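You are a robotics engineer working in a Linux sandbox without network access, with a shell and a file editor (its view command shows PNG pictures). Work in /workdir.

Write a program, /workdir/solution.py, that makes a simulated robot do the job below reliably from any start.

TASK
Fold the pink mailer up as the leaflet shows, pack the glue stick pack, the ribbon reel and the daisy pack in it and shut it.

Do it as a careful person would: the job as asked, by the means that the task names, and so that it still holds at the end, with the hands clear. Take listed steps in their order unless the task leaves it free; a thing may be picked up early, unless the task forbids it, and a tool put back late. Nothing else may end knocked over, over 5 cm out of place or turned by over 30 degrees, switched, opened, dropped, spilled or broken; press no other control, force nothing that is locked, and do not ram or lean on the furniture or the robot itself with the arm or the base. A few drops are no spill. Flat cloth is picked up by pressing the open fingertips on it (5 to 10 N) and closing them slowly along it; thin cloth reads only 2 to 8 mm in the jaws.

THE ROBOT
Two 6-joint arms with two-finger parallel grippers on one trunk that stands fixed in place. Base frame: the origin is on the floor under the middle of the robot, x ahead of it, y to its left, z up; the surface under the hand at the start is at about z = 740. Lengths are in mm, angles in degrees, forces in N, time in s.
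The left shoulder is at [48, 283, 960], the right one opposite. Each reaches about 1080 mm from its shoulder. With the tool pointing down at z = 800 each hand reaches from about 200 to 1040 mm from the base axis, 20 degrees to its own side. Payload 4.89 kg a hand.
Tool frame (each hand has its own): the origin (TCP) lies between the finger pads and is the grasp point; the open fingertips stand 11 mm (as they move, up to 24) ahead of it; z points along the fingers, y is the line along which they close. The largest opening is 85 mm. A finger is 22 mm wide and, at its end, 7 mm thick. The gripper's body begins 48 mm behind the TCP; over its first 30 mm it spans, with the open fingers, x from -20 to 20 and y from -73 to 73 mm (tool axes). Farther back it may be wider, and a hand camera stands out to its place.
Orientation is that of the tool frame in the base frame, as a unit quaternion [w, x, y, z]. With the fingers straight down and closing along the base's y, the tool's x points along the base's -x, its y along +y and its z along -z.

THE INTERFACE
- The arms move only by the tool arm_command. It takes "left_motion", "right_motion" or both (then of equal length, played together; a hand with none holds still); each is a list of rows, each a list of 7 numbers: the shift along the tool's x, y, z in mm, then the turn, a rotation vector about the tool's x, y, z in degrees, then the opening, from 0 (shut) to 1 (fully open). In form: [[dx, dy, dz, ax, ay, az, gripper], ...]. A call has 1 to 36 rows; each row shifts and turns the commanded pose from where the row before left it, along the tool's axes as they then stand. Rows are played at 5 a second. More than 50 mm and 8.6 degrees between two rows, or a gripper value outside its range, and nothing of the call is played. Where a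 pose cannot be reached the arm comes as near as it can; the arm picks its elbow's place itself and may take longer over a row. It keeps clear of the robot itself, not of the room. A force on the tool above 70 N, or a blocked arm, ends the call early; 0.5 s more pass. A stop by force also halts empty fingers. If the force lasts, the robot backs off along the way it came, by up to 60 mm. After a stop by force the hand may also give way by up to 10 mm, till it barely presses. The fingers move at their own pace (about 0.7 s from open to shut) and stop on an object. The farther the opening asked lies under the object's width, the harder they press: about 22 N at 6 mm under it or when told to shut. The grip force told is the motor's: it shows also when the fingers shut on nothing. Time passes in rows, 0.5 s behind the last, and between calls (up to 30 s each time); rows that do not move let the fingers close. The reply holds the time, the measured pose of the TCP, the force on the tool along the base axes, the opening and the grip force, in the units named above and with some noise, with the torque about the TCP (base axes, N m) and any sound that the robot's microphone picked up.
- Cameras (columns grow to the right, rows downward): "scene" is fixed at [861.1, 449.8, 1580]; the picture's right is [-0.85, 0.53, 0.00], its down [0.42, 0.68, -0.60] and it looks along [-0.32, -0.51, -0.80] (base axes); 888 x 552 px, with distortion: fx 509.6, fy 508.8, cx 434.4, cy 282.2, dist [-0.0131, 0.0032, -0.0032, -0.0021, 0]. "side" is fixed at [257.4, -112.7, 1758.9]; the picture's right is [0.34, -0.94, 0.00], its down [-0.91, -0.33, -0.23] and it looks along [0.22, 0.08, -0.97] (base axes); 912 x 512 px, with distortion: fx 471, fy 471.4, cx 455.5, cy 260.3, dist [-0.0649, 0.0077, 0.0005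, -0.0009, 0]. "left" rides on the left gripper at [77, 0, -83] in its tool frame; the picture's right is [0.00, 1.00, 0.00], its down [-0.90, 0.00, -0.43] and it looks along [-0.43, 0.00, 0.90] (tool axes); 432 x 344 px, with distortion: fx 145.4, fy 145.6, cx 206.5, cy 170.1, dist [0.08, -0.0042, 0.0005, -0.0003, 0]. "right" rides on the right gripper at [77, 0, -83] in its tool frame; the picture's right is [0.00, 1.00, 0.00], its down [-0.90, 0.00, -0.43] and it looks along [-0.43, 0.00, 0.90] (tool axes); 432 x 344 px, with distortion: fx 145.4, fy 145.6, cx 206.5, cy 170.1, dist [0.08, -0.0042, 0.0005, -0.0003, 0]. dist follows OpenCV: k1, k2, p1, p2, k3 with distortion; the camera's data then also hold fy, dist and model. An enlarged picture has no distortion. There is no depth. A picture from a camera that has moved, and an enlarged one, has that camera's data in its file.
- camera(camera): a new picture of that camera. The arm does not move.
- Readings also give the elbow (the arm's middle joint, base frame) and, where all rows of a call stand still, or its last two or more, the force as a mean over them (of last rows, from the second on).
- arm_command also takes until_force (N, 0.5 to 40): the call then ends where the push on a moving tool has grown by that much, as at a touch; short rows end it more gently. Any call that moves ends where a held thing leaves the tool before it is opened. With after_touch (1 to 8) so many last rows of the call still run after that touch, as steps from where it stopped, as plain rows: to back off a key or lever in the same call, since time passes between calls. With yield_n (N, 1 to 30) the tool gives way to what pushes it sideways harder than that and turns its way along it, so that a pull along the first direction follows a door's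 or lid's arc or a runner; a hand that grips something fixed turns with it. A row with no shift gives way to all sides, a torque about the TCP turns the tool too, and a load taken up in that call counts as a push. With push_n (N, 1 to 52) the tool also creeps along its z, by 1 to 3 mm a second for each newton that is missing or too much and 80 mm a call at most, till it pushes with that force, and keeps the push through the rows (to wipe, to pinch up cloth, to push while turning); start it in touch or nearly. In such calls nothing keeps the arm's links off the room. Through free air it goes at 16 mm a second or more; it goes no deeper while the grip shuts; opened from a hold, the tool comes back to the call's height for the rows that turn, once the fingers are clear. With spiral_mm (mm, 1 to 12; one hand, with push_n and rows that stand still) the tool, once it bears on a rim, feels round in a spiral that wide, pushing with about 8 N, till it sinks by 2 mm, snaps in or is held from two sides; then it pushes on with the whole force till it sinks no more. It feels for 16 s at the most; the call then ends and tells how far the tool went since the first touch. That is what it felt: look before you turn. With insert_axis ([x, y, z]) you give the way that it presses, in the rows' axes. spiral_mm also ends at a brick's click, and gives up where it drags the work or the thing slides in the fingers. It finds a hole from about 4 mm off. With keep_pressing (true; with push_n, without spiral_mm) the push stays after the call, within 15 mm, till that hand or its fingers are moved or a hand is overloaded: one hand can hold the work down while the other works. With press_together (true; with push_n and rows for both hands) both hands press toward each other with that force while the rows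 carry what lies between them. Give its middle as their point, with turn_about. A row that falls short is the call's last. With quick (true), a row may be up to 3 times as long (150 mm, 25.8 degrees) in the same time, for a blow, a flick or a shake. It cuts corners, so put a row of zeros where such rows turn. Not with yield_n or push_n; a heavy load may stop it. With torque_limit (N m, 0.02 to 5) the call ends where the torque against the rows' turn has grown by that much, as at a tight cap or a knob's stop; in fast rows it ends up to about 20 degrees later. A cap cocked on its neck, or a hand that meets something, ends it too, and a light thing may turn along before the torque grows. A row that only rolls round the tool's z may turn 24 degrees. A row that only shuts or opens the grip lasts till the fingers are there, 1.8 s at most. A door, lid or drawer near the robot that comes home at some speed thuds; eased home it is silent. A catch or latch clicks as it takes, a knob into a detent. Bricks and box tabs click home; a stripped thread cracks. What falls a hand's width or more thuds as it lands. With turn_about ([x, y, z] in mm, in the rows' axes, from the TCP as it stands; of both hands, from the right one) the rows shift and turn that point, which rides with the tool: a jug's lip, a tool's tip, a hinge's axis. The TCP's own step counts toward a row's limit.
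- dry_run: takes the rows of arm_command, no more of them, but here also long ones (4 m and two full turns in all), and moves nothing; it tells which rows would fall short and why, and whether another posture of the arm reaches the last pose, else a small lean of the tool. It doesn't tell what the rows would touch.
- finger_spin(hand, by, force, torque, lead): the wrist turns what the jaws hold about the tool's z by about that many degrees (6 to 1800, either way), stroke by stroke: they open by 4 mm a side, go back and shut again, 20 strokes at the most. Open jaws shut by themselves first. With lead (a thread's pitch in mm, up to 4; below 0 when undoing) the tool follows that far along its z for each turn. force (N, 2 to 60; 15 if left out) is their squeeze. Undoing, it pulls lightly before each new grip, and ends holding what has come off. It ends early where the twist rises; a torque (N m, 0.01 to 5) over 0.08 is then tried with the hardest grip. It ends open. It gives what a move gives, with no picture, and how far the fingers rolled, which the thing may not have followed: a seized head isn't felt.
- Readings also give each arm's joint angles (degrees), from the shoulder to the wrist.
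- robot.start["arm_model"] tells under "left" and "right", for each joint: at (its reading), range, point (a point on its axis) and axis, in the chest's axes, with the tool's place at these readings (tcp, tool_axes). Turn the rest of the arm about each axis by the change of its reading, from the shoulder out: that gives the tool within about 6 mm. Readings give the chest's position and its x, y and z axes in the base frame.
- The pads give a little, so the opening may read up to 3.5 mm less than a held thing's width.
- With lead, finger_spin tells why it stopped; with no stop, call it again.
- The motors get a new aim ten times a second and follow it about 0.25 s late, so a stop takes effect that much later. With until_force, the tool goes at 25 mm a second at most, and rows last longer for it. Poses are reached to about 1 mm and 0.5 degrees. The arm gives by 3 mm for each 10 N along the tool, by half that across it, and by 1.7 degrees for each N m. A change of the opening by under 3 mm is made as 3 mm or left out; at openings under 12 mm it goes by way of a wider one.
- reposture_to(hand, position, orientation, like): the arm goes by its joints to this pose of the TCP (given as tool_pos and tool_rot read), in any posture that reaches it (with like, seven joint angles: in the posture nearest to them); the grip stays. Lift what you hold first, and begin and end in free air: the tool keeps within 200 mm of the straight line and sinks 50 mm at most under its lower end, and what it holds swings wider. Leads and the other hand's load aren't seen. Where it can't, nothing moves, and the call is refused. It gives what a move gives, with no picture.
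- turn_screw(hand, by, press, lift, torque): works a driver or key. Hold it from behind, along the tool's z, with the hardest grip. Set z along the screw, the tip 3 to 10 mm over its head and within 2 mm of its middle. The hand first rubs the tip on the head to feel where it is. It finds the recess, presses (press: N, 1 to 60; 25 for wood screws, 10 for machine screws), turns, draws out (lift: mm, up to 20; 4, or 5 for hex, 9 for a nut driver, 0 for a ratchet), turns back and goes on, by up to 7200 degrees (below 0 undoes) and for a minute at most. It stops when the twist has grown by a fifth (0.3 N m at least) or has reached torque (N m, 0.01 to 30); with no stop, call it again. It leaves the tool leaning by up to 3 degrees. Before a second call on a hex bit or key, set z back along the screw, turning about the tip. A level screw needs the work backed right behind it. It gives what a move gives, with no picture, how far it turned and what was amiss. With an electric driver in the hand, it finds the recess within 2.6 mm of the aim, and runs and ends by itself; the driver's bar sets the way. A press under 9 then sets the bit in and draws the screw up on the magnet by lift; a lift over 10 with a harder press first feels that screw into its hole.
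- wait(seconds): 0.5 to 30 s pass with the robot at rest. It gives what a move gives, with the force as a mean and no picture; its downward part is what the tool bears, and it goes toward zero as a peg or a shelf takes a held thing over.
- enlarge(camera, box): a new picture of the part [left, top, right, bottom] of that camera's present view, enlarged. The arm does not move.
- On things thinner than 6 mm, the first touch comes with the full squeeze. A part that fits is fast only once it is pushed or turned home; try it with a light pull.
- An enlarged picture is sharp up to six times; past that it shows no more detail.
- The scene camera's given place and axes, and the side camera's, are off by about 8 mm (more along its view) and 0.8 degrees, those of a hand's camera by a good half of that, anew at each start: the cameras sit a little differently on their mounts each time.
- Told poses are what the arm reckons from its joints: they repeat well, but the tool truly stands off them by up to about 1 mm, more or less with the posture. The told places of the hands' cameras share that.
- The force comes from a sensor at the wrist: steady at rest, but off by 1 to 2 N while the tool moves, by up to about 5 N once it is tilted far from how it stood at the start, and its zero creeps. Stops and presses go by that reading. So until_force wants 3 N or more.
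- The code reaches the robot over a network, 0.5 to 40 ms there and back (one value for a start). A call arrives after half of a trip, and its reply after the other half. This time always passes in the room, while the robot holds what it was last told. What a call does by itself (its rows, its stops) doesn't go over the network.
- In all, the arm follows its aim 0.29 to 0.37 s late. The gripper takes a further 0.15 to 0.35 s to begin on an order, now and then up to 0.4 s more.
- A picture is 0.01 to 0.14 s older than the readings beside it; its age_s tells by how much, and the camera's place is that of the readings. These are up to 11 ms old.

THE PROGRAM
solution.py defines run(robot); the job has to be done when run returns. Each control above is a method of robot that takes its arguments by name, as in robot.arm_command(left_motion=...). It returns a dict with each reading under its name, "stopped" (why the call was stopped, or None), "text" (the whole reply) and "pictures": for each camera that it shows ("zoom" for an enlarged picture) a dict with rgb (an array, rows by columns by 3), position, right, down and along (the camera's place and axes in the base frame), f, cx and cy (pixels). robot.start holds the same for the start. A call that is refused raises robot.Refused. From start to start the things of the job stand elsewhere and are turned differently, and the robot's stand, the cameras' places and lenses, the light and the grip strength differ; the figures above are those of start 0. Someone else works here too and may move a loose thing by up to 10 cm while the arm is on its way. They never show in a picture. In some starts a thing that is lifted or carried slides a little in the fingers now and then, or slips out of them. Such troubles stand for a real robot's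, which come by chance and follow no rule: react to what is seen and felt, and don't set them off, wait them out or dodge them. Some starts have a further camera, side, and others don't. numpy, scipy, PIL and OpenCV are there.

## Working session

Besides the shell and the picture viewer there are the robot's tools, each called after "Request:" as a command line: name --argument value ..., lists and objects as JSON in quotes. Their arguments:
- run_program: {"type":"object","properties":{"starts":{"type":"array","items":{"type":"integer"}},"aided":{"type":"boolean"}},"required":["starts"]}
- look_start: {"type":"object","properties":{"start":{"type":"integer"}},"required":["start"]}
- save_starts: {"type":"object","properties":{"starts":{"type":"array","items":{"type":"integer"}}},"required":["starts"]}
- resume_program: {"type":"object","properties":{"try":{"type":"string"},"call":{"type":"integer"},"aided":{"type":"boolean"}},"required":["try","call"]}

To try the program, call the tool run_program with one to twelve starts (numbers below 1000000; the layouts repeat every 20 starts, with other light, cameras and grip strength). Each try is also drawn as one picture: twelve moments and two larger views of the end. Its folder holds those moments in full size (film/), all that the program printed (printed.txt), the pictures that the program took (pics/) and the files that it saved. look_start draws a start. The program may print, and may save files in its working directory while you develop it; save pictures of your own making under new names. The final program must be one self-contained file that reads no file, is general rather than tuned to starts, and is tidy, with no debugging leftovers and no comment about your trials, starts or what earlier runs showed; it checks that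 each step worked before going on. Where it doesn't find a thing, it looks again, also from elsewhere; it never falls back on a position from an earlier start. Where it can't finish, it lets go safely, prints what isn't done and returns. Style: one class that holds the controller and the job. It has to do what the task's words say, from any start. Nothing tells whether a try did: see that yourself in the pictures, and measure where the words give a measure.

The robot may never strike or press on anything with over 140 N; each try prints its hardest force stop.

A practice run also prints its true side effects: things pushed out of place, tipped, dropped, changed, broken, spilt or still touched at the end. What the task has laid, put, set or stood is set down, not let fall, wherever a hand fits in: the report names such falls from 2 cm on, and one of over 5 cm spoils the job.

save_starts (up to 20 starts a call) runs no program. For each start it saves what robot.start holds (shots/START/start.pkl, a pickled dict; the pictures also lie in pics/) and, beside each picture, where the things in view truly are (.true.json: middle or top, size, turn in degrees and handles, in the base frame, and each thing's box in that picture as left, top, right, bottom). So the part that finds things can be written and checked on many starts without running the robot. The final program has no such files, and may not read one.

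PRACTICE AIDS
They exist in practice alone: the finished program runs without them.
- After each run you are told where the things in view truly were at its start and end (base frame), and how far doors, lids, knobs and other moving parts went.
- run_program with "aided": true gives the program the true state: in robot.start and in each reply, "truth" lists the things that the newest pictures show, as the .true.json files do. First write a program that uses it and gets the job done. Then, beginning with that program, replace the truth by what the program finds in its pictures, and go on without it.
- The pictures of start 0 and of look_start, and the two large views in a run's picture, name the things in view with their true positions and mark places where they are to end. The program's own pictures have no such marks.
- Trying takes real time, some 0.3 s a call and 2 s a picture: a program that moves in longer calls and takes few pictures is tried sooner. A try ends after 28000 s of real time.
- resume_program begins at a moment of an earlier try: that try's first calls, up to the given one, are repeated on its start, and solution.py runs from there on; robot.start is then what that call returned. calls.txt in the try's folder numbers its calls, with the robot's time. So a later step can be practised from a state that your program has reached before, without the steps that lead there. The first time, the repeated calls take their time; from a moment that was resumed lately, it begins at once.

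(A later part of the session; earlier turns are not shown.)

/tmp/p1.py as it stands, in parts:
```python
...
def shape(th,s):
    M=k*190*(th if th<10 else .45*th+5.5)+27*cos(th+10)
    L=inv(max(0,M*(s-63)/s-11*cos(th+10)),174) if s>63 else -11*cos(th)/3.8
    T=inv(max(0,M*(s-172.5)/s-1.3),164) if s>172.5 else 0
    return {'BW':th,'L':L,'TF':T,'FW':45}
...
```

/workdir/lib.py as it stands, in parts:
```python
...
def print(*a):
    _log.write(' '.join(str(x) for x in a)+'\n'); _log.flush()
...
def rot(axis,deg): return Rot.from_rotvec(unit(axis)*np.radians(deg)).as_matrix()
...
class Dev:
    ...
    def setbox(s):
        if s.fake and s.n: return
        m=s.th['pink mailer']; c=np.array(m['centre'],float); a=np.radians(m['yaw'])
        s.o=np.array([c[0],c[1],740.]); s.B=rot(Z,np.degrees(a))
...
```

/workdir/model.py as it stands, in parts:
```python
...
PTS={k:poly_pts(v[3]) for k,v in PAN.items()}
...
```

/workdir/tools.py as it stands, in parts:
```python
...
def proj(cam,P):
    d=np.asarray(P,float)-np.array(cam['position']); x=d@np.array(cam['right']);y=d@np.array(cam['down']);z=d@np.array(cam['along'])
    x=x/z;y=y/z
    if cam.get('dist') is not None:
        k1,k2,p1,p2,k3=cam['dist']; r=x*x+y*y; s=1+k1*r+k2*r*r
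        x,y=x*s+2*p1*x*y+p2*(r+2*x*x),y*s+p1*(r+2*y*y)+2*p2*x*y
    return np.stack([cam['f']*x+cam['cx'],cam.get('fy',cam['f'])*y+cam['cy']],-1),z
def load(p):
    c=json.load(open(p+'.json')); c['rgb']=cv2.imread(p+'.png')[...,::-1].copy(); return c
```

View /workdir/v/m.jpg

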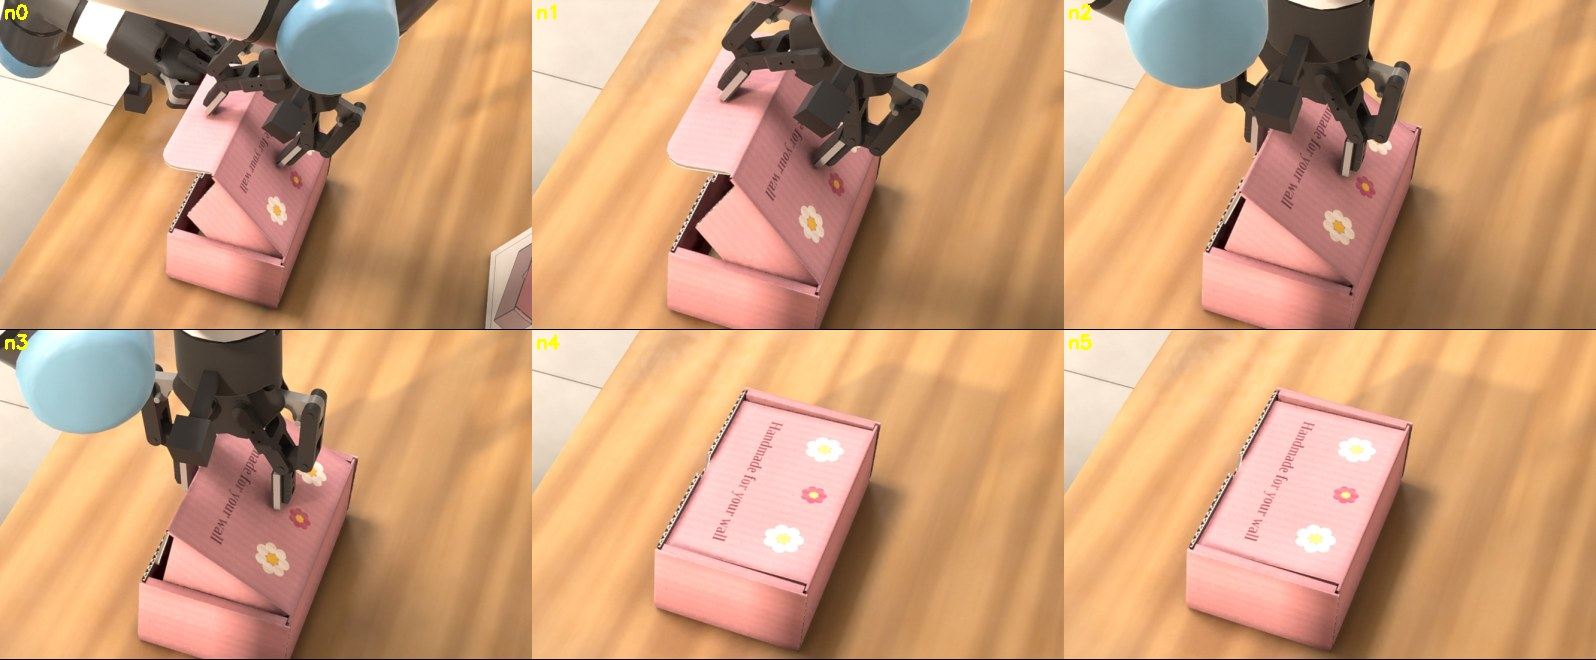

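```bash
cd /workdir && ls shots | tr '\n' ' '; ls shots/3 shots/3/pics; cat tools.py | head -40; python3 - <<'E'
import cv2,numpy as np,glob
ims=[]
for i in range(20):
    f=glob.glob(f'/workdir/shots/{i}/pics/*scene.png')[0]; im=cv2.imread(f); 
    k=min(400/im.shape[1],260/im.shape[0]); sh=im.shape; im=cv2.resize(im,None,fx=k,fy=k,interpolation=cv2.INTER_AREA); c=np.zeros((260,400,3),'u1'); c[:im.shape[0],:im.shape[1]]=im[:260,:400]
    cv2.putText(c,str(i),(4,18),0,.6,(0,255,255),2); ims.append(c)
cv2.imwrite('/workdir/v/m.jpg',np.vstack([np.hstack(ims[i:i+4]) for i in range(0,20,4)]),[1,90])
E
```

```text
0 1 10 11 111 12 13 14 15 16 17 18 19 2 3 31 4 5 51 6 7 71 8 9 91 shots/3:
pics
start.pkl

shots/3/pics:
000_left.json
000_left.png
000_left.true.json
000_right.json
000_right.png
000_right.true.json
000_scene.json
000_scene.png
000_scene.true.json
000_side.json
000_side.png
000_side.true.json
import json,pickle,numpy as np,cv2
def proj(cam,P):
    d=np.asarray(P,float)-np.array(cam['position']); x=d@np.array(cam['right']);y=d@np.array(cam['down']);z=d@np.array(cam['along'])
    x=x/z;y=y/z
    if cam.get('dist') is not None:
        k1,k2,p1,p2,k3=cam['dist']; r=x*x+y*y; s=1+k1*r+k2*r*r
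        x,y=x*s+2*p1*x*y+p2*(r+2*x*x),y*s+p1*(r+2*y*y)+2*p2*x*y
    return np.stack([cam['f']*x+cam['cx'],cam.get('fy',cam['f'])*y+cam['cy']],-1),z
def load(p):
    c=json.load(open(p+'.json')); c['rgb']=cv2.imread(p+'.png')[...,::-1].copy(); return c
```

View /workdir/v/m.jpg

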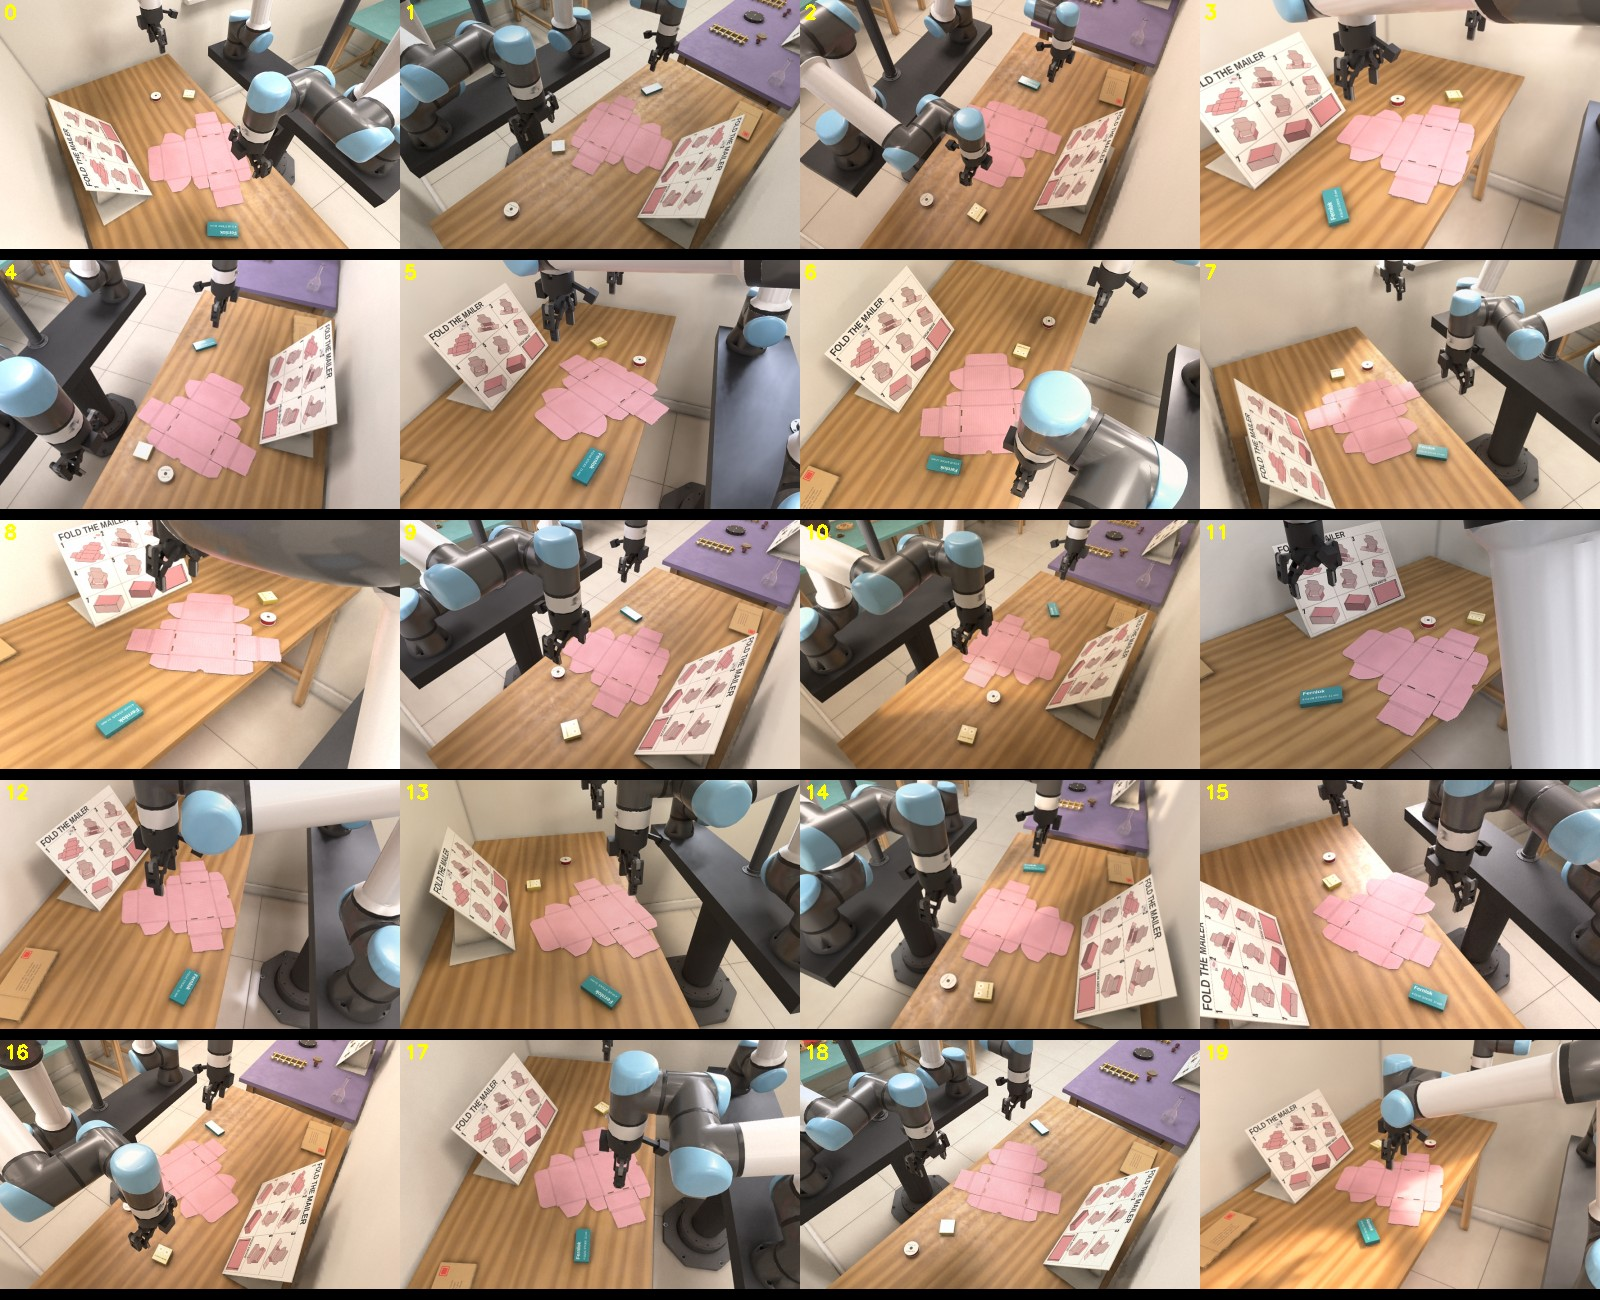

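```bash
cd /workdir && python3 - <<'E'
import cv2,numpy as np,glob,json
ims=[]
for i in (1,7,10,11,18,19):
  for c in('left','right'):
    im=cv2.imread(f'/workdir/shots/{i}/pics/000_{c}.png'); j=json.load(open(f'/workdir/shots/{i}/pics/000_{c}.json'))
    print(i,c,im.shape,{k:j[k] for k in j if k in('f','position','dist')})
    cv2.putText(im,str(i),(4,18),0,.6,(0,255,255),2); ims.append(cv2.resize(im,(432,344)))
cv2.imwrite('/workdir/v/m.jpg',np.vstack([np.hstack(ims[i:i+4]) for i in range(0,12,4)]),[1,90])
print(j.keys())
import pickle
for i in range(20):
    s=pickle.load(open(f'shots/{i}/start.pkl','rb')); T={}
    for f in glob.glob(f'shots/{i}/pics/*.true.json'):
        t=json.load(open(f)); t=t if isinstance(t,list) else t.get('things',t)
        for x in t: T[x['name']]=x
    g=lambda n:(lambda x:f"{x['centre'][0]:.0f},{x['centre'][1]:.0f},{x['yaw']:.0f}")(T[n]) if n in T else '-'
    print(i,g('pink mailer'),'|',g('glue stick pack'),'|',g('ribbon reel'),'|',g('daisy pack'),'|',s['left_tool_pos'],s['right_tool_pos'],'side' in s['pictures'],[n for n in T if 'mailer' not in n and 'pack' not in n and 'reel' not in n])
E
```

```text
1 left (344, 432, 3) {'position': [477.5, 413.1, 1063.9], 'f': 145.4, 'dist': [0.08, -0.0042, 0.0005, -0.0003, 0]}
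1 right (344, 432, 3) {'position': [453.7, -181.1, 1149.3], 'f': 145.4, 'dist': [0.08, -0.0042, 0.0005, -0.0003, 0]}
7 left (344, 432, 3) {'position': [474.2, 98.4, 1079.0], 'f': 145.4, 'dist': [0.08, -0.0042, 0.0005, -0.0003, 0]}
7 right (344, 432, 3) {'position': [374.3, -448.5, 1122.3], 'f': 145.4, 'dist': [0.08, -0.0042, 0.0005, -0.0003, 0]}
10 left (344, 432, 3) {'position': [601.9, 388.7, 1115.9], 'f': 145.4, 'dist': [0.08, -0.0042, 0.0005, -0.0003, 0]}
10 right (344, 432, 3) {'position': [556.8, -150.5, 1136.1], 'f': 145.4, 'dist': [0.08, -0.0042, 0.0005, -0.0003, 0]}
11 left (344, 432, 3) {'position': [594.5, 186.3, 1097.0], 'f': 145.4, 'dist': [0.08, -0.0042, 0.0005, -0.0003, 0]}
11 right (344, 432, 3) {'position': [591.0, -454.7, 1102.9], 'f': 145.4, 'dist': [0.08, -0.0042, 0.0005, -0.0003, 0]}
18 left (344, 432, 3) {'position': [489.6, 275.4, 1098.7], 'f': 145.4, 'dist': [0.08, -0.0042, 0.0005, -0.0003, 0]}
18 right (344, 432, 3) {'position': [469.4, -124.9, 1128.7], 'f': 145.4, 'dist': [0.08, -0.0042, 0.0005, -0.0003, 0]}
19 left (344, 432, 3) {'position': [558.0, 249.5, 1066.0], 'f': 145.4, 'dist': [0.08, -0.0042, 0.0005, -0.0003, 0]}
19 right (344, 432, 3) {'position': [468.3, -260.6, 1069.3], 'f': 145.4, 'dist': [0.08, -0.0042, 0.0005, -0.0003, 0]}
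dict_keys(['position', 'right', 'down', 'along', 'f', 'cx', 'cy', 'fy', 'dist', 'model', 'age_s'])
0 522,48,-111 | 681,317,-34 | 593,-387,111 | 443,-308,139 | [571.2, 241.5, 1001.7] [567.8, -319.4, 1074.8] True []
1 524,143,-74 | 508,498,-107 | 530,-367,21 | 440,-73,-39 | [553.2, 414.3, 980.9] [530.7, -181.2, 1065.5] True []
2 546,34,-175 | 509,313,180 | 421,-427,80 | 619,-376,85 | [657.0, 204.2, 1003.3] [603.6, -324.4, 1008.6] True []
3 549,-126,-79 | 639,212,-39 | 763,-290,58 | 600,-428,-52 | [643.4, 67.0, 1003.8] [527.6, -356.0, 1026.8] True []
4 707,-147,-10 | 600,288,42 | 669,-322,20 | 562,-275,92 | [678.2, 194.8, 1012.4] [544.6, -392.3, 1042.9] True ['leaflet']
5 525,-74,-25 | 471,274,81 | 449,-244,-103 | 652,-322,-125 | [603.3, 88.9, 1048.7] [574.0, -296.4, 1020.2] True []
6 710,9,-154 | 769,208,13 | 660,-504,114 | 709,-311,2 | [529.6, 183.2, 1057.3] [502.0, -332.9, 1033.9] True []
7 736,-194,-6 | 640,143,139 | 617,-401,-20 | 757,-413,-13 | [551.4, 99.4, 995.8] [451.0, -448.7, 1038.4] True []
8 597,-47,-141 | 543,299,88 | 532,-287,69 | 610,-389,150 | [552.8, 91.4, 1041.1] [558.9, -298.2, 1027.5] True []
9 716,30,99 | 545,285,-11 | 520,-181,65 | 711,-318,-34 | [554.9, 221.5, 995.6] [664.0, -237.1, 1036.3] True []
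10 532,94,-79 | 620,480,128 | 684,-134,-86 | 701,-304,23 | [677.2, 388.6, 1032.7] [633.3, -150.9, 1052.3] True []
11 476,-42,-75 | 611,252,-122 | 659,-211,132 | 559,-356,24 | [672.5, 186.9, 1013.7] [667.7, -454.3, 1019.3] True []
12 567,130,-68 | 518,485,77 | 567,-223,177 | 537,-337,-92 | [585.5, 381.5, 1068.7] [675.7, -248.1, 1023.6] True []
13 528,73,-73 | 628,407,-49 | 659,-320,-141 | 807,-140,93 | [532.8, 262.8, 998.1] [535.6, -166.2, 1028.2] True []
14 551,-69,-92 | 592,287,16 | 499,-401,79 | 617,-387,105 | [642.7, 73.2, 1007.9] [496.0, -346.7, 1034.1] True []
15 609,-27,121 | 594,276,127 | 604,-444,118 | 651,-303,98 | [527.0, 190.6, 1069.4] [559.7, -362.9, 975.9] True []
16 491,-43,-107 | 477,254,-17 | 428,-323,-149 | 660,-399,12 | [551.6, 96.4, 1051.9] [680.6, -396.8, 1011.7] True []
17 581,112,-64 | 634,417,-84 | 527,-158,-65 | 657,-224,-34 | [544.2, 299.8, 1034.8] [634.3, -175.6, 1063.3] True []
18 673,109,24 | 554,516,-17 | 574,-320,-141 | 609,-175,130 | [568.1, 274.7, 1015.5] [546.5, -124.7, 1044.6] True []
19 677,47,-72 | 687,349,138 | 729,-264,59 | 937,-144,165 | [635.3, 248.1, 982.8] [545.1, -260.5, 985.2] True []
```

View /workdir/v/m.jpg

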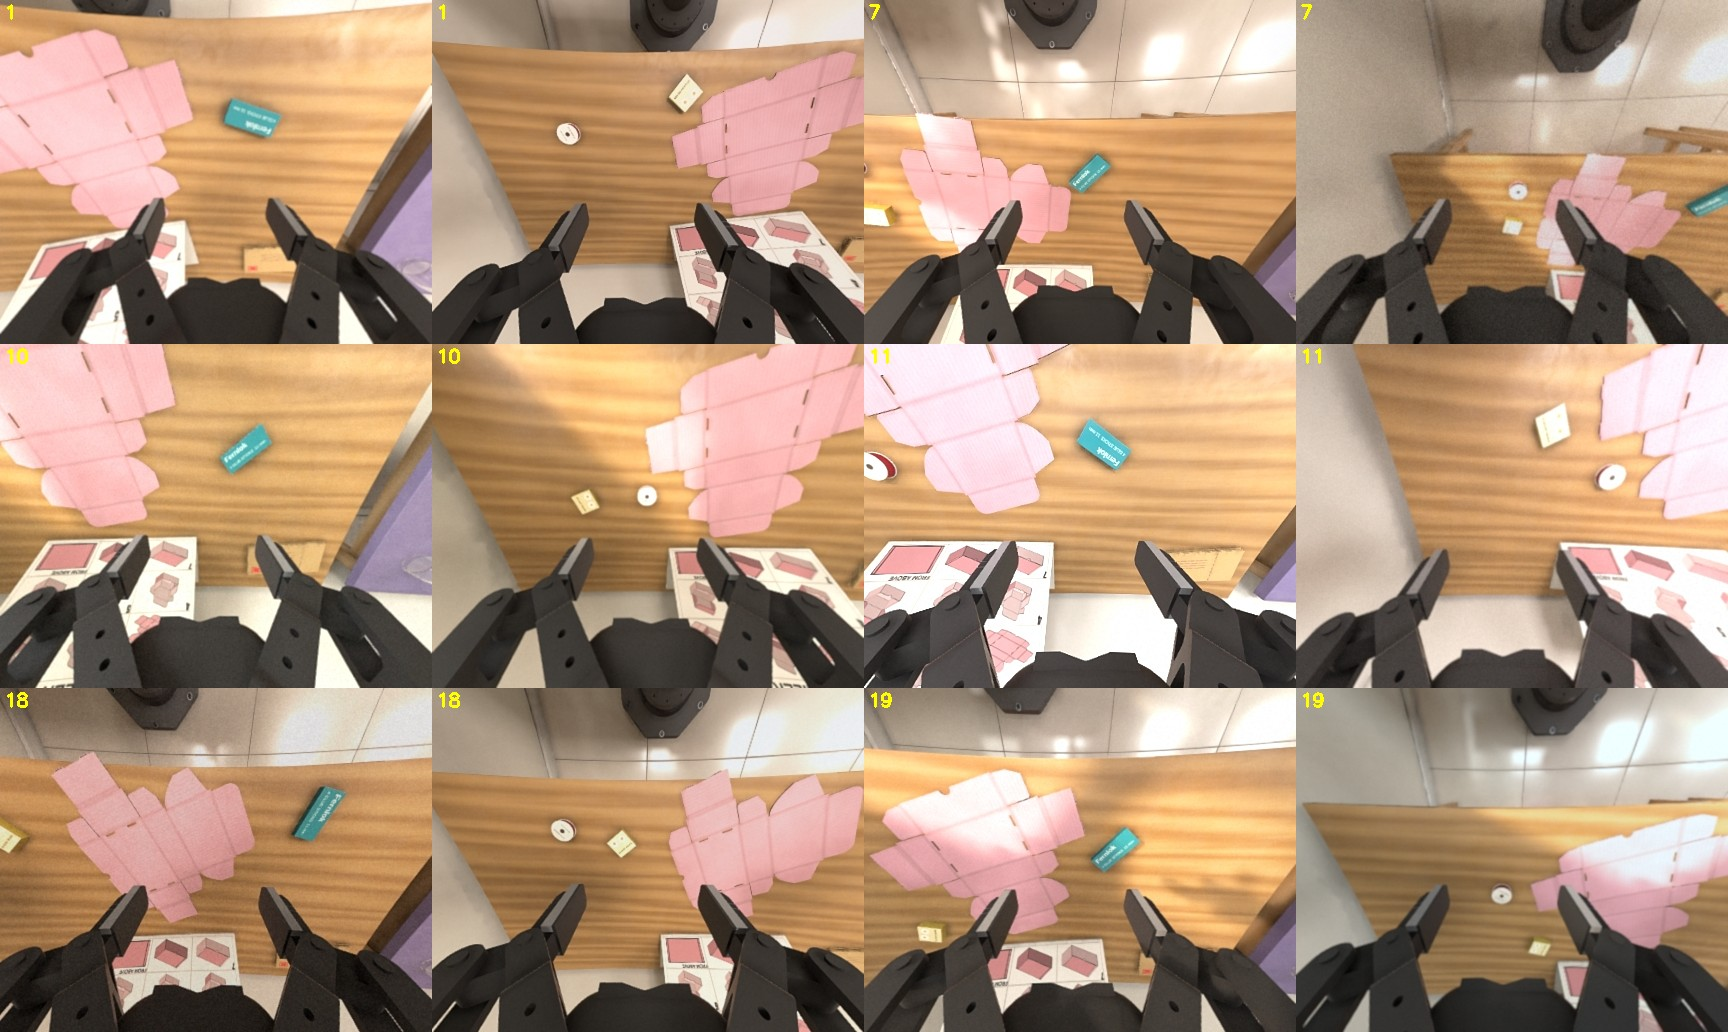

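```bash
cd /workdir && cat runs/040*/n0.json | cut -c1-400; echo; cat runs/040*/pics/*scene.json | cut -c1-400; echo; python3 - <<'E'
import pickle,glob,json,sys,numpy as np,cv2
sys.path.insert(0,'/workdir')
from model import PTS,rot,Z
import tools
P=np.vstack(list(PTS.values())); P=P[(np.abs(P[:,0])<80)&(P[:,1]>-100)&(P[:,1]<270)|(np.abs(P[:,1])<40)&(np.abs(P[:,0])<215)][::7]
a=np.linspace(0,6.28,300); Q=np.c_[np.r_[190*np.ones(50),-190*np.ones(50)],np.tile(np.linspace(80,250,50),2),np.zeros(100)]
s=pickle.load(open('shots/3/start.pkl','rb')); print(s.keys()); print({k:(v if k!='rgb' else v.shape) for k,v in s['pictures']['left'].items()})
rows=[]
for d in sorted(glob.glob('shots/*'),key=lambda s:int(s[6:])):
    T={}
    for f in glob.glob(d+'/pics/*.true.json'):
        t=json.load(open(f)); t=t if isinstance(t,list) else t.get('things',t)
        for x in t: T[x['name']]=x
    m=T['pink mailer']; o=''
    for c in('left','right','scene'):
        cam=tools.load(f'{d}/pics/000_{c}'); im=cam['rgb'].astype(float)+8; r=[]
        for S in(P,Q):
            W=S@rot(Z,m['yaw']).T+[*m['centre'][:2],740]; uv,z=tools.proj(cam,W); ok=(uv>0).all(1)&(uv[:,0]<im.shape[1]-1)&(uv[:,1]<im.shape[0]-1)
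            v=im[uv[ok,1].astype(int),uv[ok,0].astype(int)]; v=v[v[:,0]>110]
            r.append(np.median(np.c_[np.log(v[:,0]/v[:,1]),np.log(v[:,2]/v[:,1]),v[:,1]],0) if len(v)>5 else [np.nan]*3)
        o+=' | %.2f %+.2f %3.0f  %.2f %+.2f %3.0f'%(*r[0],*r[1])
    print(d[6:].rjust(3),o)
print(T['glue stick pack'],T['ribbon reel'],T['daisy pack'])
E
```

```text
{"position": [773.0, -685.7, 1477.9], "right": [0.9269, 0.3752, 0.0], "down": [0.2708, -0.669, -0.6921], "along": [-0.2597, 0.6416, -0.7218], "f": 1632.9, "cx": 248.3, "cy": 352.7, "age_s": 0.025}

{"position": [773.0, -685.7, 1477.9], "right": [0.9269, 0.3752, 0.0], "down": [0.2708, -0.669, -0.6921], "along": [-0.2597, 0.6416, -0.7218], "f": 552.4, "cx": 434.4, "cy": 282.2, "fy": 551.4, "dist": [-0.0131, 0.0032, -0.0032, -0.0021, 0], "model": "radial", "age_s": 0.032}

dict_keys(['stopped', 'text', 't', 'left_tool_pos', 'left_tool_rot', 'left_contact_force', 'left_moment', 'left_width', 'left_finger_force', 'left_joint angles', 'left_elbow', 'right_tool_pos', 'right_tool_rot', 'right_contact_force', 'right_moment', 'right_width', 'right_finger_force', 'right_joint angles', 'right_elbow', 'chest position', 'chest axes', 'pictures', 'arm_model'])
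{'position': array([ 567.7,   66.9, 1087. ]), 'right': array([0., 1., 0.]), 'down': array([ 0.9 , -0.  ,  0.43]), 'along': array([ 0.43, -0.  , -0.9 ]), 'f': 145.4, 'cx': 206.5, 'cy': 170.1, 'fy': 145.6, 'dist': array([ 0.08, -0.  ,  0.  , -0.  ,  0.  ]), 'model': 'radial', 'age_s': 0.025, 'rgb': (344, 432, 3)}
  0  | 0.18 +0.01 212  0.26 -0.42 163 | 0.18 +0.00 219  0.27 -0.41 172 | 0.24 +0.01 206  0.28 -0.37 166
  1  | 0.21 +0.00 212  0.29 -0.43 165 | 0.30 +0.01 180  0.30 -0.41 142 | 0.30 +0.02 163  0.22 -0.29 142
  2  | 0.28 -0.02 198  0.34 -0.46 157 | 0.16 +0.00 225  0.27 -0.42 183 | 0.36 -0.01 169  0.31 -0.37 143
  3  | 0.22 +0.02 188  0.31 -0.42 146 | 0.22 +0.07 207  0.32 -0.36 162 | 0.22 +0.02 211  0.30 -0.42 163
  4  | 0.25 +0.07 192  0.21 -0.26 181 | 0.15 +0.06 224  0.20 -0.31 216 | 0.30 +0.06 181  0.24 -0.27 178
  5  | 0.32 -0.02 191  0.35 -0.43 151 | 0.16 +0.03 224  0.28 -0.42 158 | 0.31 +0.04 177  0.28 -0.39 138
  6  | 0.31 +0.05 147  0.27 -0.39 119 | 0.27 +0.02 163  0.23 -0.41 132 | 0.33 -0.02 180  0.29 -0.44 149
  7  | 0.26 -0.01 201  0.31 -0.43 174 | 0.28 -0.01 171  0.28 -0.43 162 | 0.32 -0.01 182  0.26 -0.33 166
  8  | 0.11 +0.01 234  0.28 -0.41 176 | 0.13 +0.02 231  0.25 -0.34 178 | 0.19 +0.00 218  0.30 -0.42 162
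  9  | 0.22 +0.03 209  0.28 -0.36 182 | 0.24 +0.02 206  0.27 -0.33 184 | 0.32 +0.03 178  0.23 -0.25 177
 10  | 0.24 -0.01 206  0.25 -0.44 180 | 0.29 -0.02 196  0.28 -0.46 169 | 0.35 -0.05 168  0.30 -0.42 156
 11  | 0.10 +0.04 238  0.24 -0.33 190 | 0.06 +0.04 248  0.24 -0.33 207 | 0.30 +0.07 157  0.25 -0.36 119
 12  | 0.22 +0.02 203  0.28 -0.41 165 | 0.16 +0.01 219  0.27 -0.40 176 | 0.32 +0.01 178  0.30 -0.41 148
 13  | 0.31 -0.03 183  0.29 -0.46 137 | 0.32 -0.03 178  0.32 -0.47 136 | 0.30 -0.02 177  0.28 -0.40 136
 14  | 0.28 -0.01 197  0.30 -0.44 149 | 0.20 +0.01 144  0.28 -0.43 107 | 0.31 -0.01 190  0.29 -0.39 150
 15  | 0.23 +0.04 201  0.22 -0.26 176 | 0.21 +0.05 206  0.27 -0.37 170 | 0.22 +0.03 211  0.13 -0.11 211
 16  | 0.18 +0.02 210  0.28 -0.41 162 | 0.07 -0.00 244  0.27 -0.39 200 | 0.28 -0.02 195  0.29 -0.34 157
 17  | 0.23 +0.01 209  0.26 -0.42 159 | 0.30 +0.01 180  0.28 -0.40 142 | 0.33 +0.01 168  0.29 -0.41 127
 18  | 0.31 -0.02 167  0.30 -0.43 132 | 0.26 -0.02 189  0.28 -0.38 152 | 0.27 +0.02 193  0.23 -0.26 172
 19  | 0.31 +0.01 177  0.27 -0.43 132 | 0.25 +0.04 174  0.23 -0.39 128 | 0.35 -0.02 173  0.33 -0.46 130
 31  | 0.32 -0.02 189  0.29 -0.44 147 | 0.22 -0.03 211  0.32 -0.42 170 | 0.30 -0.01 190  0.30 -0.44 144
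 51  | 0.20 +0.02 214  0.26 -0.40 166 | 0.19 +0.04 216  0.25 -0.37 164 | 0.26 +0.02 197  0.26 -0.40 149
 71  | 0.11 +0.02 236  0.28 -0.40 186 | 0.21 +0.02 174  0.30 -0.40 140 | 0.22 +0.04 204  0.28 -0.40 159
 91  | 0.25 -0.01 201  0.28 -0.39 158 | 0.25 +0.00 168  0.29 -0.42 134 | 0.31 -0.05 188  0.29 -0.48 150
111  | 0.30 +0.01 189  0.32 -0.42 144 | 0.30 +0.02 185  0.32 -0.39 148 | 0.26 +0.00 203  0.34 -0.42 152
{'name': 'glue stick pack', 'centre': [611.0, 252.0, 748.0], 'size': [105.0, 46.0, 16.0], 'yaw': -122.0, 'tilt': 0, 'foot_top_z': [740.0, 756.0], 'box': [245, 143, 295, 183]} {'name': 'ribbon reel', 'centre': [659.0, -211.0, 749.0], 'size': [52.0, 52.0, 18.0], 'yaw': 132.0, 'tilt': 0, 'foot_top_z': [740.0, 758.0], 'box': [57, 169, 89, 192]} {'name': 'daisy pack', 'centre': [559.0, -356.0, 749.0], 'size': [55.0, 55.0, 18.0], 'yaw': 24.0, 'tilt': 0, 'foot_top_z': [740.0, 758.0], 'box': [-25, 122, 2, 154]}
```

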